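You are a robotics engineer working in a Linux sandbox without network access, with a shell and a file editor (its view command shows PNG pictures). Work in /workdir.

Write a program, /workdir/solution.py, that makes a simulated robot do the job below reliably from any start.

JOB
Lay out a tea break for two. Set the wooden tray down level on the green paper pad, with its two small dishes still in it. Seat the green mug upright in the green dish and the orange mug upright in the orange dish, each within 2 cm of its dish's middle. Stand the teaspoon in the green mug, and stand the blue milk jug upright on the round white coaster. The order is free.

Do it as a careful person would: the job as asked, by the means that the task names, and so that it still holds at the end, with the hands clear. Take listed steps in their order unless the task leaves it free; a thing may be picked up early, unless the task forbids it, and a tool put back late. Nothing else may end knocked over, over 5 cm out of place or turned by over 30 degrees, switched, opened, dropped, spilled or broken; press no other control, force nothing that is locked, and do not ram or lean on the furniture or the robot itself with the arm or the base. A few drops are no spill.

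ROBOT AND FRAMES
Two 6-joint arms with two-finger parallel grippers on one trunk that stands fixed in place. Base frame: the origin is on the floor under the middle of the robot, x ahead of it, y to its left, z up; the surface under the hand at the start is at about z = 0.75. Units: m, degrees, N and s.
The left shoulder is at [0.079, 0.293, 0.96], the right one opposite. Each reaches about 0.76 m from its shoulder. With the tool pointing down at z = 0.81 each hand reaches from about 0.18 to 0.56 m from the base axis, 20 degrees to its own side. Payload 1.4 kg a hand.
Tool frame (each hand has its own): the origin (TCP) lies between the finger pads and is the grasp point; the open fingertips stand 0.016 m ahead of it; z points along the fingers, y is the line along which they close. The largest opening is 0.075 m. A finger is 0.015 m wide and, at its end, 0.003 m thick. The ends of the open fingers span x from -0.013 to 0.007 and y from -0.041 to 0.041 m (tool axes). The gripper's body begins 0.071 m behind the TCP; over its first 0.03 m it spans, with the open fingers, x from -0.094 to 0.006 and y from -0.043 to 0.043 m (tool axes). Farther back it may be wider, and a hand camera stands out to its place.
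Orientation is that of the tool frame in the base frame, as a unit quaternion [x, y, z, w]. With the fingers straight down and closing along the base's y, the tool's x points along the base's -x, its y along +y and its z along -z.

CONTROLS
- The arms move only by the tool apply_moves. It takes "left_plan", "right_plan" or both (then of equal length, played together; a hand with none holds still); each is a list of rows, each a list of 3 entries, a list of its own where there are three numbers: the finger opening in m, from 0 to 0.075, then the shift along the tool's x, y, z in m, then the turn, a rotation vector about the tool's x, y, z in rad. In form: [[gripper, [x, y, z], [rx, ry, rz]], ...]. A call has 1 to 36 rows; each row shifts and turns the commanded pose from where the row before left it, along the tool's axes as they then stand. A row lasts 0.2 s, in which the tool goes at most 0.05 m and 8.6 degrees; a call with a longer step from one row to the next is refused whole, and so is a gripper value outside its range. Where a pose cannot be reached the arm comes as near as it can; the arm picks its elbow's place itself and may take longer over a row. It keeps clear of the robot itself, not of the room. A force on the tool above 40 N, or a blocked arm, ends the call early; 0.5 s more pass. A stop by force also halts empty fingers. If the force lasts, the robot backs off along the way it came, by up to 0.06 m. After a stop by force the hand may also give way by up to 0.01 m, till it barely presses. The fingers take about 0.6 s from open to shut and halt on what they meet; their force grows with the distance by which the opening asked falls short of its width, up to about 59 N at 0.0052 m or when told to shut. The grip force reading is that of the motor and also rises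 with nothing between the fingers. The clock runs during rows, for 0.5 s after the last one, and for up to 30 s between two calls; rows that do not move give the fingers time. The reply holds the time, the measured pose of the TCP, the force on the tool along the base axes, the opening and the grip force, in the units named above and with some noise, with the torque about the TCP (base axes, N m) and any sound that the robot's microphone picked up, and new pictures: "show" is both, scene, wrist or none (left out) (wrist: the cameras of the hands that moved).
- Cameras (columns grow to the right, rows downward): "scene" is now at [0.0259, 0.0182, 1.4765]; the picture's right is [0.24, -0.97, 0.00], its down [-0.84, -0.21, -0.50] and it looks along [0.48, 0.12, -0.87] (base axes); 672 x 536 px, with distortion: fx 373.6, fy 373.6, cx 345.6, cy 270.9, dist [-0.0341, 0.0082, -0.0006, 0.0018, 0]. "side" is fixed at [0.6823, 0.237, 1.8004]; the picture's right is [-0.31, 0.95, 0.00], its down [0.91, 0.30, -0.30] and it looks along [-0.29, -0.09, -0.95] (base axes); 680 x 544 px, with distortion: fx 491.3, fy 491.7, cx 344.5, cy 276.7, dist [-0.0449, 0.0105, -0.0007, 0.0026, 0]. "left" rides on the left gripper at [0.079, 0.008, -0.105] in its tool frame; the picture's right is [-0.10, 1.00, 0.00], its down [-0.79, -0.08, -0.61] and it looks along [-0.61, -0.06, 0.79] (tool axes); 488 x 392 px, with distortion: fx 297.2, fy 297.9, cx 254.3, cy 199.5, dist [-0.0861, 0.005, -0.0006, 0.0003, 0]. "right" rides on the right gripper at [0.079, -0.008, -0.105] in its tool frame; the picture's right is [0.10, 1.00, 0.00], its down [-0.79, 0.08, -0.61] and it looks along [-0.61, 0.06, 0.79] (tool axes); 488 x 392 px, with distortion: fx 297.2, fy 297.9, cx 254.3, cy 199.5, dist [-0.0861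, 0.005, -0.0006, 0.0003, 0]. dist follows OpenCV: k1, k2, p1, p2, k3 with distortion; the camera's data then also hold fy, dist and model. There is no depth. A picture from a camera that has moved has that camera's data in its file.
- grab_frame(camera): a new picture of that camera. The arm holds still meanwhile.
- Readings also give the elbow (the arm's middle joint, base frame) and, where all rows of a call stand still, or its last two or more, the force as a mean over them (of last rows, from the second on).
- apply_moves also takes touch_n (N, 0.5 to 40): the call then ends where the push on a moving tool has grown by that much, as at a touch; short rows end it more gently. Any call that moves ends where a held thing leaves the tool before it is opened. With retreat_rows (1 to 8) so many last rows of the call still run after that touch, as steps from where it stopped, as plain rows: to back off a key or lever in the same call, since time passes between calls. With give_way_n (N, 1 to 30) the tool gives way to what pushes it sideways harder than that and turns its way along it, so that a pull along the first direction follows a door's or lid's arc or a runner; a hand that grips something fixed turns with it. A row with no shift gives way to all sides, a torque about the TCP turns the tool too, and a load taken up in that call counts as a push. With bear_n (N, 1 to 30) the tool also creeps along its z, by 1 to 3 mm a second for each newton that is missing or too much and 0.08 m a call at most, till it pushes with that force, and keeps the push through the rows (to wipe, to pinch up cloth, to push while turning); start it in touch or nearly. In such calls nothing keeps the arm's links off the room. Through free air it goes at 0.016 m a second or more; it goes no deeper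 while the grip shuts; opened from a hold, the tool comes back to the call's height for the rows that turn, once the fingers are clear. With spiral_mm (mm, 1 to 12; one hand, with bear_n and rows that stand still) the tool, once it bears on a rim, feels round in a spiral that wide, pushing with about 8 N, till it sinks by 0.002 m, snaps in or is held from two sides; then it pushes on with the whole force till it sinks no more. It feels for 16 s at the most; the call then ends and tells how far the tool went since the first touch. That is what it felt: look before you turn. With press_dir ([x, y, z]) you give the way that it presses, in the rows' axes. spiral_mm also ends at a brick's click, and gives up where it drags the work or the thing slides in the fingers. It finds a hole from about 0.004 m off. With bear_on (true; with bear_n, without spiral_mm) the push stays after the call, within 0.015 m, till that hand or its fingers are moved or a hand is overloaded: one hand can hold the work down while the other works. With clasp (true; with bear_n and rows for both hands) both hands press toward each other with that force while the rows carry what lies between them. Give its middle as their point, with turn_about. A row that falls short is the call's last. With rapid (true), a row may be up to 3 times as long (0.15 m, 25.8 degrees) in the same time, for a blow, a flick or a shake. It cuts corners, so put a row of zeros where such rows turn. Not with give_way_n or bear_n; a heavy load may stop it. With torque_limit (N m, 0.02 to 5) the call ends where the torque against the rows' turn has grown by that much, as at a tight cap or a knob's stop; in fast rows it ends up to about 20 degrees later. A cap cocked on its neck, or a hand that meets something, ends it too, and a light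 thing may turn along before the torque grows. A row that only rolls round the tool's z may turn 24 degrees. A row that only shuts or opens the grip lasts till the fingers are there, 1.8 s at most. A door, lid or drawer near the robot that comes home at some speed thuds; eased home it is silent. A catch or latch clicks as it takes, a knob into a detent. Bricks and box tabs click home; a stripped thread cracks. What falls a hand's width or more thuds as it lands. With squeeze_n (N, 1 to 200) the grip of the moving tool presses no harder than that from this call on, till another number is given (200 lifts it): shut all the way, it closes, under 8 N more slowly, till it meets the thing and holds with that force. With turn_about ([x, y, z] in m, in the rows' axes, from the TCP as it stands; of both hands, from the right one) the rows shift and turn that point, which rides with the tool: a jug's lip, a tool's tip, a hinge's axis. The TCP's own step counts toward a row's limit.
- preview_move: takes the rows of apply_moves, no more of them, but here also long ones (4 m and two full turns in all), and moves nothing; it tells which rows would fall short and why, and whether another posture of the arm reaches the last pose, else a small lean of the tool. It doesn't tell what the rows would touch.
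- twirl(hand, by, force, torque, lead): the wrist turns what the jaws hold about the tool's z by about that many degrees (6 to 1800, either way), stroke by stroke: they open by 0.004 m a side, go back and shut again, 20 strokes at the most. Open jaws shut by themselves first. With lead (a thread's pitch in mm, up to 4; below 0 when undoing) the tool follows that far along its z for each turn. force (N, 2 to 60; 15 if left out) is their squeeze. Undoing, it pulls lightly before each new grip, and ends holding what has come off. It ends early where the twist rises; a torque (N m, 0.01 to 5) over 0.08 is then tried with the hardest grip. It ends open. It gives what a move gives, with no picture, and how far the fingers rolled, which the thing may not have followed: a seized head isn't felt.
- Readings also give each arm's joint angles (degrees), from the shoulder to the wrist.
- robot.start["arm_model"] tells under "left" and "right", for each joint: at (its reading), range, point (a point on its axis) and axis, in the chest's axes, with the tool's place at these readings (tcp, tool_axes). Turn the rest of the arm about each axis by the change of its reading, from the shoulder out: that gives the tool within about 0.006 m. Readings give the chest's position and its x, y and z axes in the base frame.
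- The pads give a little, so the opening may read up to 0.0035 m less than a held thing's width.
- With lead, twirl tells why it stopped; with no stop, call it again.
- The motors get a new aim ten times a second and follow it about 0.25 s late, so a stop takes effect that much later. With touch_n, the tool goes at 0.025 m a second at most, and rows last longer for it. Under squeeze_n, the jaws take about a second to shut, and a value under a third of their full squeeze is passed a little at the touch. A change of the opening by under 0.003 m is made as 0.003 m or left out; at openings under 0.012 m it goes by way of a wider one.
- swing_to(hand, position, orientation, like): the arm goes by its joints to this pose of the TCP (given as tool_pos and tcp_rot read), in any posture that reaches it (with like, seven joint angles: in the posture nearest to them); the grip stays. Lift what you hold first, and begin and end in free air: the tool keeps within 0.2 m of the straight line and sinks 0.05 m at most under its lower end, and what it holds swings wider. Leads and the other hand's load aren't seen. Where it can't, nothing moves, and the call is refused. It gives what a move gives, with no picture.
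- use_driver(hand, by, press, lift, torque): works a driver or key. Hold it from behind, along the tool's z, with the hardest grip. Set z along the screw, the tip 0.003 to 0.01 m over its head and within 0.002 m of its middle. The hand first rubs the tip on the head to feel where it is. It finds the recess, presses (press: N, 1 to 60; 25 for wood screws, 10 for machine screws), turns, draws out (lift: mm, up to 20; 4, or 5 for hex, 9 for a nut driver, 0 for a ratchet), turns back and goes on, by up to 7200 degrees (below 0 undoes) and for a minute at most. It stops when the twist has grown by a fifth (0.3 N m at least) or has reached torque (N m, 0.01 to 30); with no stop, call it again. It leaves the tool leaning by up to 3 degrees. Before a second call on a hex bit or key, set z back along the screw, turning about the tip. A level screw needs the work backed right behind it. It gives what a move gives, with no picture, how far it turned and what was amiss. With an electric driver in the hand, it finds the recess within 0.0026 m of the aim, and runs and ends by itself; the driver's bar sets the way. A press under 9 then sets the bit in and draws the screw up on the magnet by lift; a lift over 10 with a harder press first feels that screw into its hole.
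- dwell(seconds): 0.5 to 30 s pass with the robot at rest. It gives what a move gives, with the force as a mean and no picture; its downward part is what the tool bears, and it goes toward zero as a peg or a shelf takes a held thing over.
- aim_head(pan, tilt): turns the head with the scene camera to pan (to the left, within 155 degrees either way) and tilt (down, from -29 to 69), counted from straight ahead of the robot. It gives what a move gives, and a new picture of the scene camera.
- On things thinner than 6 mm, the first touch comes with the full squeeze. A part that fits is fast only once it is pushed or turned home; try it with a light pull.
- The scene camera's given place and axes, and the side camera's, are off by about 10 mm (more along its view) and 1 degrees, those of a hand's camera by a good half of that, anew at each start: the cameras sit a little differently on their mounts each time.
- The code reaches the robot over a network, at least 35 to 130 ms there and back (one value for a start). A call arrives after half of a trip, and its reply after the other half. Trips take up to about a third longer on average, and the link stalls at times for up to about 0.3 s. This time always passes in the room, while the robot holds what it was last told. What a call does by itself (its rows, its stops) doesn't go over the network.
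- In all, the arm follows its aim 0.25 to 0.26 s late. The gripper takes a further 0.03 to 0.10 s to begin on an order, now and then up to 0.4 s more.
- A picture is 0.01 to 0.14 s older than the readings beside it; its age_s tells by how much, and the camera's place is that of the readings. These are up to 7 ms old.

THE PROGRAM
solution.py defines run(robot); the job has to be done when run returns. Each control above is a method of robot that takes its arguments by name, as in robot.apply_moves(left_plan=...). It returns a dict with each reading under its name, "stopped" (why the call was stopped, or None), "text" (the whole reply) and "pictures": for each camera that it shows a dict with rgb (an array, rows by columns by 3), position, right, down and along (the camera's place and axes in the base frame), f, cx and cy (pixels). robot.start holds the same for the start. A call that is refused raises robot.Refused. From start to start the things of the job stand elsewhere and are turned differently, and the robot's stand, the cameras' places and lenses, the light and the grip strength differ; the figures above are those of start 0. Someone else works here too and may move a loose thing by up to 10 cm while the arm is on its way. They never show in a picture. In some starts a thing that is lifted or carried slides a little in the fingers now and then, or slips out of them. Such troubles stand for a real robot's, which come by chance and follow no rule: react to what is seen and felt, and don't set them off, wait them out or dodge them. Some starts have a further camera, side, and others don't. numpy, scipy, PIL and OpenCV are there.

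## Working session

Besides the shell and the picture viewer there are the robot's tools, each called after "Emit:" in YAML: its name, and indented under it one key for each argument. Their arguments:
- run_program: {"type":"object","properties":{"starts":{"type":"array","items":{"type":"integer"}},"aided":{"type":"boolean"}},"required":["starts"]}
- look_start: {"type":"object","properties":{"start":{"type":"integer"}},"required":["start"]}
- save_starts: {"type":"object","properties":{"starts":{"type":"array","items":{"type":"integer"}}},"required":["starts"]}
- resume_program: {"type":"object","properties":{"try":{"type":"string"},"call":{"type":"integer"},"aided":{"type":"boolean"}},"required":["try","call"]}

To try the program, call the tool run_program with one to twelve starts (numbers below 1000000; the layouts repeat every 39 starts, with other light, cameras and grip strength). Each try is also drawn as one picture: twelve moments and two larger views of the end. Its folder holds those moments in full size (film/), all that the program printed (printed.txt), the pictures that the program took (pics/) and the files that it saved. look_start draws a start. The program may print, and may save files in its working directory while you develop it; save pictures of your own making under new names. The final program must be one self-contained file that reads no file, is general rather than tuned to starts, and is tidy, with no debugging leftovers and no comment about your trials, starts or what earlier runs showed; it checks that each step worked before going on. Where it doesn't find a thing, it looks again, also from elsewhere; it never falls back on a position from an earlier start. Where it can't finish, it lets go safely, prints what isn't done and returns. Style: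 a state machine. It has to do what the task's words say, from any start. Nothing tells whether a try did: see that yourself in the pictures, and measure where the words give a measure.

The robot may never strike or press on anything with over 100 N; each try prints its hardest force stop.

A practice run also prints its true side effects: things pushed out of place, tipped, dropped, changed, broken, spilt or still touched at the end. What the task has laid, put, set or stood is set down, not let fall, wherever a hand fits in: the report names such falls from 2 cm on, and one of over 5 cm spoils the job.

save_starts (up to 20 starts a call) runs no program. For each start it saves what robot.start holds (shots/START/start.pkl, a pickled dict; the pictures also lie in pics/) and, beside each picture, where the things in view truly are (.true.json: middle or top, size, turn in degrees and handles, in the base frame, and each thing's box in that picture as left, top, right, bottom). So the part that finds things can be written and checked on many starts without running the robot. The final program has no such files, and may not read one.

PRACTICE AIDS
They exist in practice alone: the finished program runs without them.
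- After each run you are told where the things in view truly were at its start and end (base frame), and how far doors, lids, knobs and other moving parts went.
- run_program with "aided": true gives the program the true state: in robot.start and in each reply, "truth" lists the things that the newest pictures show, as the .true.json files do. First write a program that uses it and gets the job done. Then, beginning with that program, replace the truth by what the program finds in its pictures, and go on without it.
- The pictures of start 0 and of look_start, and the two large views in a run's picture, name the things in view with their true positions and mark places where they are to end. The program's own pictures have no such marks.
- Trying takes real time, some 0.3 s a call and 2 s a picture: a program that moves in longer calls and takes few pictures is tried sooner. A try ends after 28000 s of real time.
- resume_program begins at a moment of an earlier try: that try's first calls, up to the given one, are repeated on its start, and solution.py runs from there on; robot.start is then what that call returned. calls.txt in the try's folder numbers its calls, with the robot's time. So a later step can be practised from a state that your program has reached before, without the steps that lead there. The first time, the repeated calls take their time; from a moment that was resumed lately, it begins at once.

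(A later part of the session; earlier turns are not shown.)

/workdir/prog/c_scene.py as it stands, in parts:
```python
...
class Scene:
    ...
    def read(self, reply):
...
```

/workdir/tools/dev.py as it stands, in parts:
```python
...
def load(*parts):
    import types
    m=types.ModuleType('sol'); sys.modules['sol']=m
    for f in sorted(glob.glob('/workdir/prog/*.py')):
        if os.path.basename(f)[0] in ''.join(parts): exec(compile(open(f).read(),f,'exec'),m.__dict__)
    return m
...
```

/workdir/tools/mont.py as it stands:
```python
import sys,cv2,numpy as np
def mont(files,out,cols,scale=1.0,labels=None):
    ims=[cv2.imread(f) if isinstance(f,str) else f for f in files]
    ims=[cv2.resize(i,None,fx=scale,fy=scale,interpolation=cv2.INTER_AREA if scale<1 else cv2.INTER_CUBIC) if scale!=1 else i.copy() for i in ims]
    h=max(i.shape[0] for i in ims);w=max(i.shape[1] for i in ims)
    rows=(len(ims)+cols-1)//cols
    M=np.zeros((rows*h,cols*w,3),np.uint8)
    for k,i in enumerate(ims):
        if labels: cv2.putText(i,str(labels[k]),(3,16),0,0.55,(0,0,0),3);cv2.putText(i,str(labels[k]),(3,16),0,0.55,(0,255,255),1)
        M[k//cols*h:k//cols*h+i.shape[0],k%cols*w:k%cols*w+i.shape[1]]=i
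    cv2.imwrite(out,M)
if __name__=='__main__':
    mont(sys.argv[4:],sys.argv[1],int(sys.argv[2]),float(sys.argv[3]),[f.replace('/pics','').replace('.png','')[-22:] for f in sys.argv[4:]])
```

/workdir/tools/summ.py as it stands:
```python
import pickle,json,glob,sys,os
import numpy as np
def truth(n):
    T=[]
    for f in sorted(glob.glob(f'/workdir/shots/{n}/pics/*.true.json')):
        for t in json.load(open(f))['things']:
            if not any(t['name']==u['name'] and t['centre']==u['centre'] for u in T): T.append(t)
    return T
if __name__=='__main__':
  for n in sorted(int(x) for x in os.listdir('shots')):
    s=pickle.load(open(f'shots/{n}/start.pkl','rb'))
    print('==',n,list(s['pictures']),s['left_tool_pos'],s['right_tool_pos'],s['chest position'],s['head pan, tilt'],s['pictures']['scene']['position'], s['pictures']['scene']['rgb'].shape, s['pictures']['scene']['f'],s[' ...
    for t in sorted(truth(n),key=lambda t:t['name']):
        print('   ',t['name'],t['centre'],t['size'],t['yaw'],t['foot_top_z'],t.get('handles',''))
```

```bash
cd /workdir && cat tools/slips.py tools/nt.sh tools/ed.py tools/show.py; ls runs; python3 tools/slips.py 008
```

```text
import pickle,glob,sys,numpy as np
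for d in sorted(glob.glob('/workdir/runs/*')):
    if d.split('/')[-1]<(sys.argv[1] if sys.argv[1:] else '0'): continue
    try: LOG=pickle.load(open(d+'/log.pkl','rb'))
    except Exception: continue
    LOG=[e if isinstance(e,dict) else dict(call=e[0],args=e[1] if isinstance(e[1],dict) else {},reply=e[-1]) for e in LOG]
    for i,e in enumerate(LOG):
        r=e['reply']
        if r.get('stopped') and 'left the tool' in r['stopped']:
            s='right' if '(right' in r['stopped'] else 'left'
            j=i-1
            while j>0 and 'squeeze_n' not in LOG[j].get('args',{}): j-=1
            if 'squeeze_n' in e['args']: j=i
            g=LOG[j]['reply']; p=np.array(r[s+'_tool_pos'])-g[s+'_tool_pos']
            n=sum(1 for k in range(i) if LOG[k].get('args',{}).get('squeeze_n')==20)
            print(d.split('/')[-1],'c',i,'grasp#',n,'gap%.1f'%(g[s+'_finger_gap']*1e3),'dt%.1f'%(r['t']-g['t']),'up%d'%(p[2]*1e3),'xy%d'%(np.hypot(*p[:2])*1e3),r['stopped'][11:17],'of',len(e['args'][s+'_plan']),'z%d'%(g[s+'_tool_pos'][2]*1e3))
#!/bin/bash
# nt.sh RUN [pattern-to-start] [states]
awk -v p="${2:-begin}" '$0~p{on=1} on' /workdir/runs/$1/notes.txt | awk '/^  L/{printf "%s", $0; next} /^(survey|carry|set_down)/{printf " |%s",substr($1,1,3); next} {printf "\n%s",$0}' | sed 's/  */ /g; s/\[ /[/g; s/ t0\/0//g; s/ y0//g' | sed -n "2,$((${3:-20}+1))p" | cut -c1-${4:-420}; echo
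import glob
def sub(key,a,b):
    f=glob.glob(f'/workdir/prog/{key}_*.py')[0]; s=open(f).read(); assert s.count(a)==1,(f,a,s.count(a)); open(f,'w').write(s.replace(a,b))
def between(key,a,b,new):
    f=glob.glob(f'/workdir/prog/{key}_*.py')[0]; s=open(f).read(); i=s.index(a); j=s.index(b,i+1); open(f,'w').write(s[:i]+new+s[j:])
from dev import *
S=load('abc')
def scene_of(d):
    sc=S.Scene.__new__(S.Scene); import copy; sc.__dict__=copy.deepcopy(d); return sc
def pic_of(L):
    p=dict(L['picture']); p['rgb']=cv2.imdecode(p['rgb'],1); return p
def looks(run): return pickle.load(open(f'/workdir/runs/{run}/looks.pkl','rb'))
if __name__=='__main__':
    ims=[];lab=[]; redo='-r' in sys.argv; raw='-n' in sys.argv
    for a in sys.argv[1:]:
        if a[0]=='-': continue
        if '_' in a: LK=looks(a); continue
        L=LK[int(a)]; p=pic_of(L); sc=scene_of(L['before' if redo else 'after'])
        if redo: print(a,sorted(sc.observe(p,L['camera'],L['wanted'])))
        im=p['rgb'][...,::-1].copy() if raw else draw(S,sc,p,L['camera'],1)
        if L['camera']=='scene' and '-f' not in sys.argv:
            c=S.View(p).pixels((np.linalg.inv(sc.pose('scene camera'))@sc.pose('tray'))[:3,3]); im=draw(S,sc,p,'scene',2.5) if not raw else cv2.resize(im,None,fx=2.5,fy=2.5)
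            im=cv2.getRectSubPix(im,(488,392),tuple(c*2.5))
        ims.append(cv2.resize(im,(488,392))); lab.append(a)
    mont(ims,'out/m1.png',min(4,len(ims)),1,lab)
003_start0
004_start13
004_start27
005_start13
005_start27
006_start13
007_start10
007_start14
007_start3
008_start0
008_start10
008_start21
009_start1
009_start10
009_start2
009_start21
010_start12
010_start15
010_start16
010_start21
010_start38
011_start15
011_start21
011_start3
011_start4
011_start5
011_start6
009_start2 c 117 grasp# 5 gap7.8 dt2.7 up35 xy1 row 9  of 9 z767
009_start21 c 124 grasp# 4 gap0.0 dt0.0 up0 xy0 row 2  of 6 z759
010_start12 c 60 grasp# 2 gap7.4 dt22.8 up106 xy548 row 2  of 2 z765
010_start16 c 78 grasp# 3 gap8.3 dt4.3 up108 xy1 row 6  of 36 z767
011_start15 c 68 grasp# 3 gap7.0 dt3.9 up54 xy37 row 3  of 20 z836
011_start21 c 239 grasp# 7 gap7.8 dt24.0 up124 xy514 row 2  of 2 z768
```

```bash
cd /workdir && tools/nt.sh 011_start4 "^begin" 40 330; echo ======; tools/nt.sh 011_start6 "^approach.*spoon" 24 330
```

```text
begin c0 t0 L0sc om(-131 501 0 y-130) MISSING ['spoon'] |sur L1sc om?(-131 502 0 y-130) MISSING []
approach c4 t10 tray r [250 -518 1018] gap75.0 cost1.5 tilt14 L2ri om?(-133 500 0 y-130) tr(3 2 0) L3ri om?(-133 500 0 y-130) tr(3 2 0 y1) 
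grasp c8 t20 tray r [508 -182 817] gap30.4 off[-1 0 -41 0 0 0] L4ri om?(-133 500 0 y-130) tr(2 3 0 y1) 
lift c12 t27 tray r [506 -171 776] gap5.6 off[0 0 0 0 0 0] L5ri om?(-133 500 0 y-130) pa(0 0 0) tr(2 3 3 t1/0) |car L6sc om(-132 499 0 y-130) pa(-1 0 0) tr(1 0 3 t2/1) L7ri om?(-132 499 0 y-130) pa?(1 0 0) tr(-2 0 4 y-1 t1/1) L8ri om?(-132 499 0 y-130) pa?(1 0 0) tr(-2 0 3 t1/1) |set L9ri om?(-132 499 0 y-130) pa?(1 0 0) tr(-3 0
let_go c22 t41 tray r [255 -204 782] gap5.6 off[0 0 1] L10ri om?(-132 499 0 y-130) tr(-3 1 0 y-1) |sur L11sc om(-133 498 0 y-130) tr(-2 1 1) 
approach c28 t52 green mug r [249 -520 1018] gap25.6 cost0.6 tilt10 L12ri gm(0 -1 0 y1) om?(-132 498 0 y-130) L13ri gm(0 0 0) om?(-132 498 0 y-130) 
grasp c32 t60 green mug r [382 65 875] gap39.7 off[0 -1 -37 0 0 -1] L14ri gm(0 0 0) om?(-132 498 0 y-130) 
lift c36 t68 green mug r [383 75 840] gap9.4 off[0 0 0 0 0 0] L15ri gm(-3 2 9 y1 t6/6) om?(-132 497 0 y-130) gd(0 -2 1 t1/0) |car L16sc gm(19 353 69 y-171) gd(0 -1 1) L17ri gm(18 356 69 y-171 t1/0) gd(0 -1 1) L18ri gm(16 350 69 y-171) gd(0 -1 1) |set L19ri gm(18 352 43 y-171 t1/0) gd?(0 -1 1) 
let_go c47 t86 green mug r [352 -133 869] gap7.5 off[2 1 0] L20ri gm(22 356 31 y-172 t2/0) |sur L21sc gm(21 355 31 y-171 t2/0) 
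approach c53 t98 orange mug r [250 -518 1021] gap27.5 cost2.1 tilt9 L22ri gm(21 354 30 y-168 t2/0) MISSING ['orange mug']
back_off c55 t103 orange mug r [197 -34 943] gap39.5 off[-24 20 -110 -4 0 19] |sur L23sc om(1 -5 0) MISSING []
approach c60 t114 orange mug r [250 -520 1018] gap39.5 cost0.2 tilt0 L24ri om(-1 -4 0) L25ri om(-1 -3 0) 
grasp c64 t120 orange mug r [266 -505 876] gap39.5 off[0 -1 -38 0 0 0] L26ri om(-1 -2 0) 
lift c68 t127 orange mug r [267 -504 837] gap7.4 off[0 0 0 0 0 0] L27ri om(-1 -2 2 y3 t1/1) od?(0 0 2) |car L28sc om(0 -2 2 y4 t0/1) od?(0 0 2) L29ri om(-1 -1 2 y5 t1/1) od(0 0 2) L30ri om(0 -1 1 y5 t0/1) od(0 -1 2) |set L31ri om(-1 -1 1 y5) od(0 -1 2) 
let_go c78 t139 orange mug r [326 -260 868] gap7.4 off[0 0 -1] L32ri om(-3 1 2 t2/0) |sur L33sc om(-3 1 2 t2/0) 
approach c84 t148 jug l [250 521 1020] gap75.0 cost0.4 tilt55 L34le ju(3 1 0) L35le ju(6 0 0 y1) 
grasp c88 t154 jug l [420 253 857] gap75.0 off[-5 4 -38 0 0 1] L36le ju(7 0 0 y1) 
lift c92 t160 jug l [441 273 831] gap61.4 off[0 0 0 0 0 0] L37le ju(7 0 1 t2/0) co?(3 -2 0) |car L38sc ju(6 -1 -1 y-1 t0/2) co(3 -2 0) L39le ju(6 -1 -1 t2/2) co?(3 -2 0) L40le ju(7 -1 1 t1/3) co?(3 -2 0) |set L41le ju(7 -4 1 t0/4) co?(3 -2 0) L42le ju(8 0 2 y1 t1/3) co?(3 -2 0) L43le ju(8 -4 3 t0/3) co?(3 -4 0) 
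let_go c106 t175 jug l [700 138 834] gap61.4 off[0 0 -2] L44le ju(5 -1 -2 t1/0) |sur L45sc ju(4 -4 -2 t1/0) 
approach c112 t186 spoon r [245 -521 1020] gap27.4 cost1.2 tilt19 L46ri sp(-2 -3 0 y-1) L47ri sp(-1 -4 0 y-1) 
grasp c116 t192 spoon r [478 -333 808] gap34.4 off[-3 3 -41 0 0 0] L48ri sp(3 -3 0 y-1) L49ri sp(4 -4 0 y-2) L50ri sp(4 -3 0 y-2) 
lift c125 t204 spoon r [495 -334 768] gap8.0 off[1 0 0 0 -5 0] L51ri gm?(4 0 0 y1 t2/0) sp?(2 -4 -1 y-2 t5/4) |car L52sc gm?(4 0 0 y1 t2/0) sp?(3 -4 -1 y-11 t81/76) L53ri gm?(4 0 0 y1 t2/0) sp?(2 -3 -1 y-11 t81/76) L54ri gm?(2 0 0 y1 t2/0) sp?(3 -2 0 y-13 t81/77) |set L55ri gm?(3 0 1 y1 t2/0) sp?(4 -3 -2 y-12 t81/77) 
let_go c136 t223 spoon r [327 -163 916] gap8.0 off[-1 -1 -2] L56ri sp?(-12 14 9 y-127 t90/67) MISSING ['spoon'] |sur L57sc sp(-11 14 9 y-126 t90/67) MISSING []
finish c142 t235 

======
approach c105 t160 spoon* r [250 -522 1019] gap75.0 cost1.4 tilt30 L44ri gm?(2 -3 0 y16) sp(5 -1 0 y-1) L45ri gm?(2 -3 0 y16) sp(2 -4 0 y-2) L46ri gm?(2 -3 0 y16) sp(2 -4 0 y-2) L47ri gm?(2 -3 0 y16) sp(2 -2 0 y-1) 
grasp c113 t170 spoon* r [601 -160 806] gap34.0 off[-6 1 -41 0 -1 0] L48ri gm?(2 -3 0 y16) sp(0 -3 0 y-2) L49ri gm?(2 -3 0 y16) sp(0 -3 0 y-1) L50ri gm?(2 -3 0 y16) sp(-1 -3 0 y-1) 
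lift c122 t181 spoon* r [618 -166 769] gap6.3 off[0 0 0 0 0 0] L51ri gm?(2 -3 0 y16) sp?(4 -3 4 y-4 t1/6) |car L52sc gm(2 -2 0 y14) sp?(1 -11 3 y-4 t0/4) L53ri gm?(2 -2 0 y14) sp?(1 -11 3 y-4 t0/4) |set L54ri gm?(2 -2 0 y14) sp?(0 -9 2 y-4 t0/5) 
let_go c130 t190 spoon* r [464 -260 769] gap6.3 off[-2 -1 1] L55ri sp(1 -8 0 y-2 t1/0) |sur L56sc sp(1 -5 0 y-1 t1/0) 
approach c136 t199 spoon r [250 -521 1017] gap26.2 cost0.5 tilt0 L57ri sp(1 -6 0 y-2 t1/0) L58ri sp?(57 -13 0 y-3 t1/13) MISSING ['spoon']
grasp c140 t206 spoon r [488 -290 808] gap34.2 off[-2 0 -40 0 0 0] L59ri sp?(57 -13 0 y-3 t1/13) 
back_off c145 t215 spoon r [491 -286 765] gap0.2 off[0 4 3 -1 0 0] |sur L60sc gm(3 -2 0 y15) sp(1 -3 0 y2 t0/13) MISSING []
approach c150 t224 spoon r [250 -521 1018] gap34.0 cost1.0 tilt0 L61ri gm?(3 -2 0 y15) sp(0 -4 0 y2 t0/13) L62ri gm?(3 -2 0 y15) sp(-2 -5 0 y1 t0/13) 
grasp c154 t231 spoon r [429 -269 807] gap34.0 off[0 4 -40 0 0 -1] L63ri gm?(3 -2 0 y15) sp(-3 -6 0 t0/13) 
lift c159 t239 spoon r [429 -269 766] gap7.3 off[-1 0 0 0 5 0] L64ri gm?(3 -2 0 y15) sp?(-3 -5 -1 y1 t4/13) |car L65sc gm?(3 -2 0 y15) sp?(-15 5 14 y31 t90/85) L66ri gm?(3 -2 0 y15) sp?(-15 5 14 y32 t90/85) L67ri gm?(3 -2 0 y15) sp?(-15 4 14 y-140 t90/86) |set L68ri gm?(4 -2 0 y15) sp?(-10 1 8 y25 t90/86) L69ri gm?(3 -1 0 y15) s
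let_go c174 t260 spoon r [353 245 900] gap7.1 off[-3 1 -4] L71ri gm?(-7 0 2 y18) sp?(-24 -9 9 y6 t90/68) MISSING ['spoon'] |sur L72sc gm(-5 0 2 y18) sp(-22 -10 9 y5 t90/68) MISSING []
finish c180 t273 
```

```bash
cd /workdir && python3 tools/show.py 011_start4 0 1 11 22 -f 2>&1 | tail -3; cat tools/dev.py | head -40
```

```text
import sys,pickle,json,glob,os,time
sys.path[:0]=['/workdir/tools']
import numpy as np,cv2
from mont import mont
from summ import truth
np.set_printoptions(precision=4,suppress=True,linewidth=200)
def load(*parts):
    import types
    m=types.ModuleType('sol'); sys.modules['sol']=m
    for f in sorted(glob.glob('/workdir/prog/*.py')):
        if os.path.basename(f)[0] in ''.join(parts): exec(compile(open(f).read(),f,'exec'),m.__dict__)
    return m
def true_poses(S,T,prev=None):
    """truth list -> {name: pose}; mugs and dishes are told apart by side (or by nearness to prev)."""
    out={}; tr=[t for t in T if 'tray' in t['name']]; ty=tr[0]['yaw']+90 if tr else 0
    for keys,nm,off,dy in ((('green mug','orange mug'),'mug',.0187,0),(('green dish','orange dish'),'dish',0,90),(('jug',),'jug',.0185,0),(('pad',),'pad',0,0),(('tray',),'tray',0,90),(('coaster',),'coaster',0,0),(('spoon',),'teaspoon',-.048,0)):
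        c=sorted([t for t in T if nm in t['name']],key=lambda t:-(S.turn('z',-ty)[:3,:3]@t['centre'])[1])
        P=[S.shift(*t['centre'][:2],t['foot_top_z'][0])@S.turn('z',t['yaw']+dy)@S.shift(-off) for t in c]
        if prev and len(keys)==2:
            if len(P)==1: keys=[min(keys,key=lambda k:S.distance(prev[k],P[0]))]
            elif len(P)==2 and sum(S.distance(prev[k],p) for k,p in zip(keys,P))>sum(S.distance(prev[k],p) for k,p in zip(keys,P[::-1])): P=P[::-1]
        out.update(zip(keys,P))
    return out
def draw(S,sc,pic,camera,scale=1,names=None):
    v=S.View(pic); im=cv2.resize(pic['rgb'][...,::-1].copy(),None,fx=scale,fy=scale,interpolation=cv2.INTER_CUBIC)
    L=sc.layers(camera,names or sc.known()); layer,behind,X,n=v.trace(L,3)
    for a,l in zip(v.pixels(X),layer):
        cv2.circle(im,tuple(np.round((a+.5)*scale-.5).astype(int)),0 if scale<1.5 else 1,(0,0,255) if L[l-1][0] in sc.missing else (255,0,255),-1)
    return im
def errs(S,sc,W):
    out={}
    for k in sc.known():
        if k in W:
            T=sc.pose(k); dy=S.wrap(S.yaw_of(T)-S.yaw_of(W[k]))
            if k in('tray','pad'): dy=(dy+90)%180-90
            if 'dish' in k or k=='coaster': dy=0
            out[k]=np.r_[(T-W[k])[:3,3]*1000,dy]
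    return out
```

View /workdir/out/m1.png

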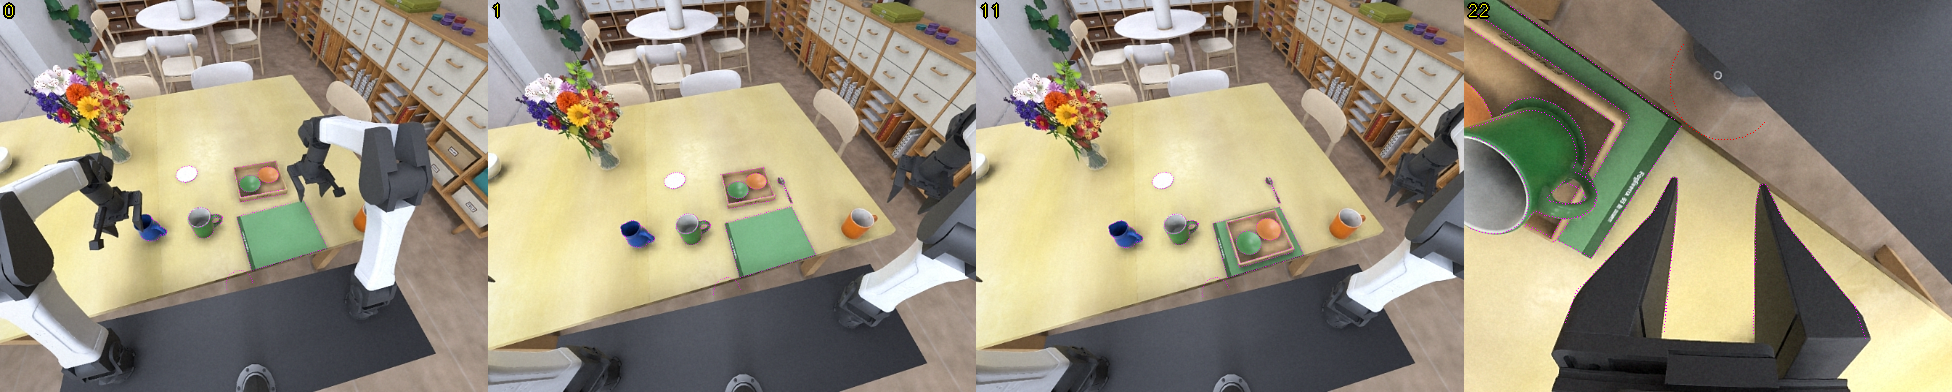

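```bash
cd /workdir && cat tools/calls.py; python3 - <<'P'
import pickle,numpy as np
LOG=pickle.load(open('runs/011_start15/log.pkl','rb'))
for i in range(63,71):
    e=LOG[i]; r=e['reply']
    print(i,e['call'],len(e['args'].get('right_plan',[])),r.get('t'),r.get('right_tool_pos'),r.get('right_finger_gap'),r.get('right_gripper_force'),r.get('stopped'),[ (k,v) for k,v in r.items() if 'heard' in k])
    for t in r.get('truth',[]) or []:
        if 'mug' in t['name']: print('    ',t['name'],t['centre'],t.get('tilt'))
print(LOG[68]['reply']['text'][:900])
P
ls runs/011_start15/film; grep -l "left the tool" runs/00[3-8]*/* 2>/dev/null | head
```

```text
from dev import *
S=load('a')
LOG=pickle.load(open(f'runs/{sys.argv[1]}/log.pkl','rb')); key=sys.argv[4] if sys.argv[4:] else 'zzz'
np.set_printoptions(precision=1)
for i in range(int(sys.argv[2]),int(sys.argv[3])+1):
    e=LOG[i]; r=e['reply']; a=e.get('args',{}); side='left' if 'left_plan' in a else 'right'
    c=['%s y%d t%d z%d'%((np.array(t['centre'][:2])*1000).astype(int),t['yaw'],t['tilt'],t['foot_top_z'][0]*1000) for t in r.get('truth',[]) if any(k in t['name'] for k in key.split(','))]
    if e['call']=='apply_moves': print(i,side[0],len(a[side+'_plan']),r['t'],(np.array(r[side+'_tool_pos'])*1000).astype(int),'g%.1f'%(r[side+'_finger_gap']*1000),np.round(np.delete(r[side+'_joint angles'],2)).astype(int),'F',np.round(r[side+'_wrist_force']).astype(int),*c)
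    else: print(i,e['call'],*a.values(),*c)
63 grab_frame 0 None None None None None []
     mug [0.379, -0.015, 0.827] 0
     mug [0.343, -0.496, 0.797] 0
64 apply_moves 6 106.6 [0.3033, -0.499, 0.8364] 0.007 22.5 None []
     mug [0.379, -0.015, 0.827] 0
     mug [0.342, -0.498, 0.798] 1
65 apply_moves 2 107.5 [0.3033, -0.499, 0.8364] 0.007 22.8 None []
     mug [0.379, -0.015, 0.827] 0
     mug [0.342, -0.498, 0.798] 1
66 apply_moves 7 109.5 [0.3028, -0.4981, 0.8752] 0.0045 57.6 None []
     mug [0.379, -0.015, 0.827] 0
     mug [0.336, -0.491, 0.814] 4
67 grab_frame 0 None None None None None []
     mug [0.379, -0.015, 0.827] 0
     mug [0.336, -0.491, 0.814] 4
68 apply_moves 20 111.4 [0.3218, -0.4661, 0.8908] 0.0 44.2 stopped in row 3 (right hand): the held thing left the tool; the commanded pose is now the measured one [('heard', 'thud')]
     mug [0.379, -0.015, 0.827] 0
     mug [-0.143, -0.249, 0.073] 154
69 apply_moves 1 112.2 [0.3217, -0.4662, 0.8908] 0.0 44.7 None []
     mug [0.379, -0.015, 0.827] 0
     mug [-0.338, -0.23, 0.032] 87
70 apply_moves 3 113.6 [0.3217, -0.4663, 0.8908] 0.04 0.1 None []
     mug [0.379, -0.015, 0.827] 0
     mug [-0.339, -0.231, 0.031] 89
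t: 111.4
left_tool_pos: [0.2428, 0.5147, 1.0181]
left_tcp_rot: [-0.388, 0.92, 0.029, 0.043]
left_wrist_force: [1.3, -0.1, -0.1]
left_moment: [-0.03, 0.01, 0.0]
left_finger_gap: 0.0255
left_gripper_force: 0.0
left_joint angles: [-48.6, 7.0, 0.0, 87.7, 79.5, 90.9, -3.0]
left_elbow: [0.095, 0.3392, 1.222]
right_tool_pos: [0.3218, -0.4661, 0.8908]
right_tcp_rot: [0.419, 0.901, -0.047, 0.1]
right_wrist_force: [-1.5, 0.3, -0.5]
right_moment: [0.02, 0.03, 0.03]
right_finger_gap: 0.0
right_gripper_force: 44.2
right_joint angles: [-32.7, 9.4, 0.0, 114.1, 44.3, 93.8, 16.7]
right_elbow: [0.1129, -0.334, 1.2201]
right joints allow a turn about the tool's z of: [100.0, -140.0]
chest position: [0.0001, -0.0002, 0.96]
chest axes: [[1.0, 0.0, 0.0], [0.0, 1.0, 0.0], [0.0, 0.0, 1.0]]
head pan, tilt: [-14.0, 55.0]
heard: thud
stopped in row 3 (right hand): the held thing left the tool; the commanded pose i
00_0s.png
01_19s.png
02_49s.png
03_69s.png
04_90s.png
05_116s.png
06_155s.png
07_190s.png
08_218s.png
09_258s.png
10_315s.png
11_346s.png
runs/006_start13/log.pkl
runs/006_start13/printed.txt
runs/007_start10/log.pkl
runs/007_start10/printed.txt
runs/007_start3/log.pkl
runs/007_start3/printed.txt
```

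```bash
cd /workdir && tools/nt.sh 011_start15 "^approach.*orange" 4 400; cat > tools/lifts.py <<'P'
import pickle,glob,sys,numpy as np
for d in sorted(glob.glob('/workdir/runs/*')):
    if d.split('/')[-1]<(sys.argv[1] if sys.argv[1:] else '0'): continue
    try: LOG=pickle.load(open(d+'/log.pkl','rb'))
    except Exception: continue
    if not isinstance(LOG[0],dict): continue
    out=[]
    for i,e in enumerate(LOG):
        a=e.get('args',{})
        if a.get('squeeze_n')==20 and i+3<len(LOG):
            s='left' if 'left_plan' in a else 'right'
            rs=[LOG[k]['reply'] for k in range(i,i+3)]
            if not all(s+'_tool_pos' in r for r in rs) or rs[0][s+'_tool_pos'][2]<0.8: continue
            p=np.array(rs[0][s+'_tool_pos'])
            def near(r):
                c=[t for t in r.get('truth',[]) if 'mug' in t['name'] or 'jug' in t['name']]
                return min(c,key=lambda t:np.linalg.norm(t['centre']-p)) if c else None
            k=i+3
            while LOG[k]['call']!='grab_frame' and k<len(LOG)-1: k+=1
            r=LOG[k-1]['reply']; t0,t1=near(rs[0]),near(LOG[k]['reply'])
            if t0 is None or s+'_tool_pos' not in r: continue
            out.append('%s F%d/%d/%d g%.1f/%.1f/%.1f sl%d t%d'%(t0['name'][-3:],*[x[s+'_gripper_force'] for x in rs],*[x[s+'_finger_gap']*1e3 for x in rs],(r[s+'_tool_pos'][2]-p[2]-t1['centre'][2]+t0['centre'][2])*1e3,t1['tilt']))
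    print(d.split('/')[-1],' | '.join(out))
P
python3 tools/lifts.py 006
```

```text
approach c57 t95 orange mug r [249 -529 1021] gap25.5 cost0.2 tilt9 L24ri om(-6 -2 0) L25ri om(-7 -4 0) 
grasp c61 t100 orange mug r [302 -487 877] gap39.5 off[1 3 -40 0 0 0] L26ri om(-8 -4 0) 
lift c65 t107 orange mug r [302 -495 835] gap7.0 off[0 0 0 0 0 0] L27ri om(-9 -2 7 y-1 t4/4) od?(-1 1 2) |car
 STOPPED 68 stopped in row 3 (right hand): the held thing left the tool; the comma
Traceback (most recent call last):
  File "/workdir/tools/lifts.py", line 12, in <module>
    rs=[LOG[k]['reply'] for k in range(i,i+3)]
        ~~~~~~^^^^^^^^^
KeyError: 'reply'
```

```bash
cd /workdir && sed -i "s/if not isinstance(LOG\[0\],dict): continue/if not all(isinstance(e,dict) and 'reply' in e for e in LOG): continue/" tools/lifts.py && python3 tools/lifts.py 006
```

```text
008_start0 mug F23/24/24 g7.0/7.0/7.0 sl1 t1 | mug F18/59/58 g6.1/5.8/5.8 sl0 t0 | jug F17/56/55 g61.3/60.7/60.7 sl1 t1
008_start10 mug F49/49/48 g6.7/6.7/6.3 sl0 t1 | mug F23/23/23 g6.7/6.7/6.7 sl1 t1 | jug F16/52/51 g61.8/61.1/61.1 sl1 t1 | mug F31/31/31 g0.0/0.0/0.0 sl116 t20 | mug F31/31/31 g0.0/0.0/0.0 sl74 t20 | mug F31/32/31 g0.0/0.0/0.0 sl75 t20 | mug F23/23/22 g0.0/0.0/0.0 sl75 t20 | mug F31/31/32 g0.0/0.0/0.0 sl73 t20 | mug F30/31/31 g0.0/0.0/0.0 sl77 t20 | mug F31/31/31 g0.0/0.0/0.0 sl109 t20
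008_start21 mug F19/18/8 g8.9/8.9/7.0 sl7 t10 | mug F49/48/49 g6.7/6.7/6.7 sl2 t2 | mug F22/22/21 g7.0/7.0/7.4 sl1 t0 | mug F48/48/48 g7.0/7.0/7.0 sl0 t0 | mug F47/47/47 g7.0/7.0/7.0 sl1 t0 | mug F16/16/16 g7.4/7.4/7.4 sl0 t0 | mug F49/49/49 g6.7/6.7/6.7 sl1 t0 | mug F21/20/21 g7.4/7.4/7.4 sl0 t0 | mug F21/57/56 g7.4/7.0/7.0 sl0 t0 | jug F16/55/55 g62.9/62.5/62.5 sl1 t0
009_start1 mug F23/24/23 g6.6/6.6/6.6 sl1 t1 | mug F32/31/32 g6.6/6.6/6.6 sl0 t0 | jug F20/50/50 g61.0/60.9/60.9 sl1 t0
009_start10 mug F47/48/47 g6.7/6.7/6.7 sl2 t1 | mug F21/20/20 g6.7/6.7/6.7 sl1 t1 | jug F16/52/51 g61.8/61.1/61.1 sl2 t1
009_start2 mug F48/49/48 g6.2/6.2/6.2 sl1 t1 | mug F26/26/26 g8.1/8.1/8.1 sl2 t2 | jug F16/51/51 g61.6/61.0/61.0 sl1 t0
009_start21 mug F19/18/18 g7.8/7.8/7.8 sl0 t0 | mug F21/20/21 g6.7/6.7/6.7 sl1 t1 | jug F16/54/54 g62.9/62.5/62.5 sl1 t0
010_start12 
010_start15 
010_start16 
010_start21 
010_start38 
011_start15 mug F50/50/50 g6.5/6.5/6.5 sl0 t0 | mug F22/22/57 g7.0/7.0/4.5 sl22 t4 | jug F16/56/56 g61.0/60.5/60.5 sl0 t1
011_start21 mug F17/17/17 g7.4/7.4/7.4 sl1 t0 | mug F48/48/48 g6.3/6.3/6.3 sl1 t1 | jug F16/55/55 g63.3/62.5/62.5 sl1 t1
011_start3 mug F32/33/33 g6.8/6.8/6.8 sl2 t1 | mug F38/38/38 g6.3/6.1/6.1 sl1 t1 | jug F20/50/49 g61.0/60.7/60.7 sl1 t1
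011_start4 mug F29/58/48 g9.8/9.4/7.7 sl5 t6 | mug F19/19/19 g7.4/7.4/7.4 sl2 t1 | jug F16/55/55 g62.1/61.4/61.4 sl1 t0
011_start5 mug F47/47/47 g6.6/6.6/6.6 sl2 t1 | mug F20/20/20 g8.0/8.0/8.0 sl2 t1 | mug F44/44/42 g6.6/6.6/6.3 sl3 t3 | jug F15/53/53 g60.5/60.2/60.2 sl1 t1
011_start6 mug F37/37/36 g8.0/8.0/8.0 sl1 t1 | mug F32/32/32 g6.5/6.5/6.5 sl0 t1 | jug F20/49/49 g61.1/60.9/60.9 sl2 t1
```

```bash
cd /workdir && cat > tools/lifts2.py <<'P'
import pickle,glob,sys,numpy as np
for d in sorted(glob.glob('/workdir/runs/*')):
    if d.split('/')[-1]<(sys.argv[1] if sys.argv[1:] else '0'): continue
    try: LOG=pickle.load(open(d+'/log.pkl','rb'))
    except Exception: continue
    if not all(isinstance(e,dict) and 'reply' in e for e in LOG): continue
    out=[]
    for i,e in enumerate(LOG):
        a=e.get('args',{})
        if a.get('squeeze_n') in(20,15) and i+3<len(LOG):
            s='left' if 'left_plan' in a else 'right'
            rs=[LOG[k]['reply'] for k in range(i,i+3)]
            if not all(s+'_tool_pos' in r for r in rs) or rs[0][s+'_tool_pos'][2]>0.8: continue
            out.append('F%d/%d/%d g%.1f/%.1f/%.1f'%(*[x[s+'_gripper_force'] for x in rs],*[x[s+'_finger_gap']*1e3 for x in rs]))
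    print(d.split('/')[-1],' | '.join(out))
P
python3 tools/lifts2.py 009; tools/nt.sh 011_start5 "^approach.*mug" 16 260
```

```text
009_start1 F21/51/52 g5.8/5.6/5.6 | F33/34/33 g8.2/8.2/8.2
009_start10 F22/55/55 g5.9/5.6/5.6 | F33/33/33 g7.8/7.8/7.8
009_start2 F21/53/54 g5.7/5.7/5.7 | F36/36/41 g7.8/7.8/0.0 | F23/54/53 g1.6/1.4/1.4 | F16/53/53 g16.2/15.7/15.7
009_start21 F22/56/56 g5.9/5.6/5.6 | F22/21/0 g0.0/0.0/34.0 | F26/26/26 g0.0/0.0/0.0 | F22/22/22 g0.0/0.0/0.0 | F31/31/31 g0.0/0.0/0.0 | F0/0/0 g0.0/0.0/0.0 | F27/27/27 g0.0/0.0/0.0 | F32/32/32 g0.0/0.0/0.0 | F17/17/18 g0.0/0.0/0.0
010_start12 F49/49/50 g6.0/6.0/6.0 | F18/58/58 g7.9/7.4/7.4
010_start15 F15/15/56 g8.5/8.5/8.0
010_start16 F34/34/34 g1.8/1.8/1.8 | F24/56/56 g2.2/1.9/1.9 | F16/16/16 g8.3/8.3/8.3
010_start21 F23/56/56 g2.2/1.9/1.9
010_start38 F18/17/17 g6.5/6.5/6.5 | F33/33/33 g8.0/8.0/8.0
011_start15 F18/57/57 g6.0/5.5/5.5 | F40/39/39 g8.0/8.0/8.0
011_start21 F22/56/57 g5.9/5.6/5.6 | F24/57/56 g1.9/1.9/1.9 | F24/57/57 g1.9/1.5/1.5 | F38/38/38 g7.8/7.8/7.8
011_start3 F20/50/51 g5.8/5.6/5.6 | F33/33/32 g8.0/8.0/8.0
011_start4 F23/58/57 g5.8/5.6/5.6 | F40/40/40 g8.0/8.0/8.0
011_start5 F21/53/54 g5.9/5.6/5.6 | F24/54/54 g5.9/5.6/5.6 | F41/41/41 g7.7/7.7/7.7
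011_start6 F21/51/51 g5.9/5.7/5.7 | F44/45/44 g6.3/6.3/6.3 | F2/1/0 g0.2/0.2/0.0 | F34/35/35 g7.3/7.3/7.3
approach c4 t10 orange mug* r [245 -520 1019] gap74.9 cost0.7 tilt10 L2ri om(0 -1 0) L3ri om(0 0 0) 
grasp c8 t20 orange mug* r [466 -133 877] gap39.9 off[-2 2 -39 0 0 -1] L4ri om(0 0 0) 
lift c12 t28 orange mug* r [469 -130 835] gap6.6 off[0 0 0 0 0 0] L5ri om(0 -1 2 y-1 t1/1) od(-1 0 0) |car L6sc om(3 -2 1 y-1 t0/1) od(0 0 0) L7ri om(3 -1 2 t0/1) od?(0 1 0) |set L8ri om(3 0 2 t0/1) od?(1 1 0) L9ri om(2 -1 1) od?(1 1 0) 
let_go c22 t39 orange mug* r [477 -251 835] gap6.6 off[0 1 0] L10ri om(3 0 0) |sur L11sc om(2 -1 0) 
approach c28 t49 tray r [249 -521 1020] gap26.6 cost3.9 tilt45 L12ri tr(1 2 0 y1) L13ri tr(0 2 0 y1) 
grasp c32 t59 tray r [586 -41 806] gap29.7 off[-6 -2 -40 1 0 0] L14ri tr(1 2 0 y1) 
lift c36 t66 tray r [585 -16 773] gap5.6 off[0 -1 0 -3 0 3] L15ri pa(0 -3 -1 y1 t1/0) tr(1 3 9 y1 t4/4) |car L16sc pa(1 0 -1 y1 t1/0) tr(-1 0 3 y1 t1/1) L17ri pa?(0 0 -1 t1/0) tr(0 0 2 y1 t0/1) L18ri pa?(1 0 -1 t1/0) tr(-1 0 3 y1 t0/1) |set L19ri pa?(0 0 -1 y-
let_go c46 t80 tray r [356 -11 780] gap5.6 off[-1 0 1] L20ri tr(-1 0 0 t1/0) |sur L21sc tr(0 0 1) 
approach c52 t92 green mug l [252 523 1020] gap74.9 cost0.3 tilt0 L22le gm(-1 -2 0) L23le gm(-1 -2 0) 
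grasp c56 t101 green mug l [370 222 876] gap39.9 off[0 -1 -38 0 0 0] L24le gm(0 -3 0) 
lift c60 t108 green mug l [367 222 836] gap8.0 off[0 0 0 0 0 0] L25le gm(-1 -2 4 y-4 t2/1) gd(0 -1 0) |car L26sc gm(1 -3 4 y-4 t1/1) gd(0 -1 0) L27le gm(1 0 5 y-4 t1/1) gd(0 -1 1) L28le gm(-1 0 3 y-5) gd(0 0 1) |set L29le gm(0 0 4 y-5 t0/1) gd?(0 0 1) 
let_go c71 t125 green mug l [385 62 866] gap8.0 off[0 -1 2] L30le gm(-4 -4 0 y-1 t3/0) |sur L31sc gm(-5 -4 0 y-1 t3/0) 
approach c77 t135 orange mug r [250 -523 1020] gap25.5 cost0.5 tilt9 L32ri om(2 0 0 y1) L33ri om(2 -1 0 y1) 
grasp c81 t142 orange mug r [466 -272 879] gap39.5 off[1 0 -42 0 0 0] L34ri om(2 -1 0 y1) 
lift c85 t149 orange mug r [466 -278 835] gap6.6 off[0 0 0 0 0 0] L35ri om(4 2 6 y-2 t2/3) od?(1 0 0) |car L36sc om(1 0 3 y-1) od(1 0 0) L37ri om(1 0 2 y-1) od(0 0 1) L38ri om(1 0 3 y-1 t0/1) od(0 0 1) |set L39ri om(0 0 3 y-1 t0/1) od?(0 0 1) 
let_go c95 t163 orange mug r [444 -65 868] gap6.3 off[0 0 1] L40ri om(0 0 1 t1/0) |sur L41sc om(0 0 1 t1/0) 
```

```bash
cd /workdir && python3 tools/calls.py 011_start21 232 241 teaspoon | cut -c1-200; python3 tools/calls.py 010_start12 54 62 teaspoon | cut -c1-200; tools/nt.sh 011_start21 "^approach.*spoon" 34 300
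```

```text
232 r 12 390.2 [403   0 918] g7.8 [ 27  17 130 -32  44 -14] F [1 0 2] [397   6] y-113 t86 z795
233 grab_frame right [397   6] y-113 t86 z795
234 r 2 391.6 [408  -5 910] g7.8 [ 26  19 130 -34  43 -11] F [-1  1  1] [399   5] y-146 t85 z788
235 grab_frame right [399   5] y-146 t85 z788
236 r 2 392.9 [407  -4 914] g7.8 [ 26  17 128 -28  45 -14] F [ 0  0 -4] [400   1] y-124 t83 z791
237 grab_frame right [400   1] y-124 t83 z791
238 r 8 395.4 [412   0 907] g7.8 [ 26  20 129 -34  44 -13] F [1 0 4] [403   5] y-119 t82 z786
239 r 2 396.8 [409  -1 892] g0.0 [ 26  22 130 -36  45 -14] F [0 0 0] [413  25] y-125 t84 z780
240 r 1 397.6 [409  -1 892] g0.0 [ 26  22 130 -36  45 -14] F [0 0 0] [413  25] y-125 t84 z780
241 r 3 398.9 [409  -2 892] g34.0 [ 26  22 130 -36  45 -14] F [ 0 -1  1] [413  25] y-125 t84 z780
54 grab_frame right [376  73] y47 t97 z756
55 r 2 85.3 [354  55 895] g7.4 [ 39  24 140 -62  54  -8] F [0 0 4] [371  75] y51 t101 z763
56 grab_frame right [371  75] y51 t101 z763
57 r 1 86.4 [358  54 895] g7.4 [ 38  24 139 -61  54  -8] F [-2 -1 -2] [374  74] y54 t100 z762
58 grab_frame right [374  74] y54 t100 z762
59 r 8 88.9 [360  57 888] g7.4 [ 39  27 139 -65  54  -8] F [-2 -1  4] [376  75] y52 t99 z756
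60 r 2 90.5 [358  55 871] g0.0 [ 38  30 139 -66  55  -8] F [-1  0  0] [369  93] y-37 t129 z754
61 r 1 91.2 [358  55 871] g0.0 [ 38  30 139 -66  55  -8] F [ 0 -2 -1] [369  93] y-37 t129 z754
62 r 3 92.6 [358  55 871] g34.1 [ 38  30 139 -66  55  -8] F [-1  0  0] [369  93] y-37 t129 z754
approach c129 t215 spoon* r [250 -519 1020] gap26.3 cost2.9 tilt32 L54ri sp(7 1 -1 y4) L55ri sp(8 1 -1 y3) 
grasp c133 t222 spoon* r [647 -299 804] gap34.4 off[-3 1 -41 -1 0 -1] L56ri sp(9 0 -1 y3) L57ri sp(9 0 -1 y2) L58ri sp(9 0 -1 y3) 
lift c142 t233 spoon* r [670 -315 767] gap1.9 off[1 2 0 7 -3 13] L59ri gm?(-2 -4 1 t4/0) sp?(16 2 -2 y5 t3/74) |car L60sc gm(-1 -4 1 t4/0) sp?(23 -1 7 y5 t1/79) L61ri gm?(-1 -4 1 t4/0) sp?(12 -1 -2 y5 t1/78) |set L62ri gm?(-1 -4 1 t4/0) sp?(11 -1 -3 y5 t1/76) L63ri gm?(-1 -4 1 t4/0) sp?(11 -1 -3 y5 
let_go c152 t242 spoon* r [558 -349 769] gap1.9 off[2 -1 1] L64ri sp(12 -3 0 y8 t1/18) |sur L65sc sp(10 -3 0 y7 t1/18) 
approach c158 t252 spoon r [250 -519 1017] gap21.8 cost0.8 tilt0 L66ri sp?(1 5 0 y167 t0/18) MISSING ['spoon']
back_off c160 t257 spoon r [563 -325 875] gap33.7 off[92 -5 -108 2 2 160] |sur L67sc sp(7 2 0 t0/18) MISSING []
approach c165 t269 spoon r [251 -517 1019] gap33.7 cost1.5 tilt0 L68ri sp(4 2 0 y-2 t0/18) L69ri sp(21 6 0 y179 t0/18) 
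back_off c169 t278 spoon r [554 -331 798] gap33.7 off[66 -20 -31 2 2 -179] |sur L70sc sp(6 3 0 t0/18) 
approach c174 t290 spoon r [251 -514 1014] gap33.7 cost1.9 tilt20 L71ri sp(-14 22 0 y-3 t0/18) L72ri sp?(37 -5 0 y168 t0/18) MISSING ['spoon']
back_off c178 t298 spoon r [548 -284 803] gap33.7 off[-123 73 7 58 1 159] |sur L73sc sp(6 3 0 t0/18) MISSING []
approach c183 t309 spoon r [250 -517 1013] gap33.7 cost2.5 tilt9 L74ri sp(10 2 0 y-1 t0/18) L75ri sp(9 2 0 y-1 t0/18) L76ri sp(9 2 0 y-2 t0/18) 
grasp c189 t319 spoon r [563 -340 804] gap33.7 off[0 -1 -37 0 0 0] L77ri sp(10 2 0 y-2 t0/18) L78ri sp(10 2 0 y-2 t0/18) 
lift c196 t329 spoon r [568 -334 768] gap1.5 off[-1 0 0 0 5 0] L79ri gm?(-1 -5 1 y1 t4/0) sp?(8 3 -9 y-9 t5/90) |car L80sc gm(-1 -4 2 y1 t4/0) sp?(13 -3 -10 y-9 t0/90) L81ri gm?(-1 -4 2 y1 t4/0) sp?(13 -3 -10 y-9 t0/90) |set L82ri gm?(-1 -4 2 y1 t4/0) sp?(13 -3 -10 y-9 t0/90) 
let_go c206 t346 spoon* r [458 -493 769] gap1.5 off[0 0 2] L83ri sp?(24 -6 0 y-26 t0/18) |sur L84sc sp(7 -2 0 y-3 t0/18) 
approach c212 t356 spoon r [251 -518 1018] gap21.5 cost1.9 tilt10 L85ri sp(8 -4 0 y-2 t0/18) L86ri sp(9 -6 0 y-2 t0/18) L87ri sp(8 -7 0 y-2 t0/18) 
grasp c218 t364 spoon r [455 -517 806] gap34.4 off[3 0 -38 0 0 0] L88ri sp(9 -8 0 y-2 t0/18) 
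lift c223 t372 spoon r [451 -515 769] gap7.8 off[-1 0 0 0 5 0] L89ri gm?(-1 -4 2 t4/0) sp?(7 -8 -2 y1 t4/16) |car L90sc gm(-2 -4 2 t4/0) sp?(5 5 11 y-120 t90/86) L91ri gm?(-2 -4 2 t4/0) sp?(5 5 11 y-120 t90/86) L92ri gm?(-2 -4 2 t4/0) sp?(7 3 10 y43 t90/86) |set L93ri gm?(-1 -4 2 y1 t4/0) sp?(5 6 15
 STOPPED 239 stopped in row 2 (right hand): the held thing left the tool; the comma
recover c239 t396 spoon r [410 8 907] gap0.0
back_off c239 t396 spoon r [410 8 907] gap0.0 off[0 0 26 174 1 32] |sur L96sc sp(-7 -13 12 y11 t94/84) 
finish c244 t407 
```

```bash
cd /workdir && cat > tools/spoonrel.py <<'P'
from dev import *
import re
for d in sorted(glob.glob('/workdir/runs/*')):
    if d.split('/')[-1]<(sys.argv[1] if sys.argv[1:] else '0'): continue
    try: LOG=pickle.load(open(d+'/log.pkl','rb')); N=open(d+'/notes.txt').read()
    except Exception: continue
    for m in re.finditer(r'(let_go|recover) c(\d+) t\d+ spoon ([lr]).*',N):
        c=int(m.group(2)); out=[]
        for k in (c-2,c-1,c,c+1,c+2,c+3):
            T=LOG[k]['reply'].get('truth',[]); sp=[t for t in T if 'teaspoon' in t['name']]
            if not sp: continue
            mug=min([t for t in T if 'mug' in t['name']],key=lambda t:np.linalg.norm(np.subtract(t['centre'],sp[0]['centre'])))
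            out.append('%d/t%d'%((sp[0]['foot_top_z'][0]-mug['foot_top_z'][0])*1e3,sp[0]['tilt']))
        print(d.split('/')[-1],m.group(1),*out,m.group(0).split('gap')[1])
P
python3 tools/spoonrel.py 009
```

```text
009_start1 let_go 11/t85 4/t84 4/t84 4/t83 3/t69 3/t69 8.2 off[ 5 -1  2]
009_start10 let_go 24/t90 24/t90 8/t90 8/t90 4/t72 4/t72 7.8 off[ 1  4 -4]
009_start2 let_go 14/t100 15/t100 1/t101 1/t101 0/t101 0/t101 1.4 off[-1  1 -2]
009_start2 let_go 6/t127 6/t127 6/t128 6/t128 4/t128 4/t129 11.9 off[-12  -4   6]
010_start12 recover 12/t100 6/t99 4/t129 4/t129 4/t129 4/t129 0.0
010_start15 let_go 35/t133 35/t134 32/t134 31/t134 -3/t176 -3/t176 7.7 off[2 8 1]
010_start16 recover 30/t14 30/t14 -3/t176 -3/t176 -3/t176 -3/t176 0.0
010_start38 let_go 6/t93 6/t93 7/t94 7/t94 6/t95 6/t95 1.8 off[12 14 14]
011_start15 let_go 26/t90 26/t90 9/t90 9/t90 3/t70 3/t70 8.0 off[-1  3 -4]
011_start21 recover 11/t83 6/t82 0/t84 0/t84 0/t84 0/t84 0.0
011_start3 let_go 26/t89 26/t89 13/t89 13/t89 3/t69 3/t69 8.0 off[ 1  2 -2]
011_start4 let_go 26/t77 26/t77 13/t78 13/t77 3/t67 3/t67 8.0 off[-1 -1 -2]
011_start5 let_go 20/t89 20/t89 7/t89 7/t89 3/t70 3/t70 7.7 off[-1  4 -2]
011_start6 let_go 22/t87 22/t87 5/t87 5/t87 3/t68 3/t68 7.1 off[-3  1 -4]
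```

```bash
cd /workdir && python3 tools/show.py 011_start21 66 68 69 71 72 74 75 77 -n 2>&1 | tail -3; cat tools/sp.py | head -30
```

```text
from show import *
ims=[];lab=[]
for a in sys.argv[1:]:
    run,i=a.split(':'); L=looks(run)[int(i)]; p=pic_of(L); sc=scene_of(L['after']); cam=L['camera']; v=S.View(p)
    names=[k for k in sc.known() if k not in sc.missing and k!='spoon']; P=sc.search(v,cam,'spoon',names); sc.put('spoon',P)
    im=draw(S,sc,p,cam,2,['spoon']); c=v.pixels((np.linalg.inv(sc.pose(cam+' camera'))@sc.pose('spoon')@S.shift(-.05))[:3,3])
    ims.append(cv2.getRectSubPix(im,(260,260),tuple(np.clip(c,0,v.size-1)*2))); lab.append(f'{run[4:]} {i} {cam}'); print(a,P[:3,3])
mont(ims,'/workdir/out/m1.png',6,1,lab)
```

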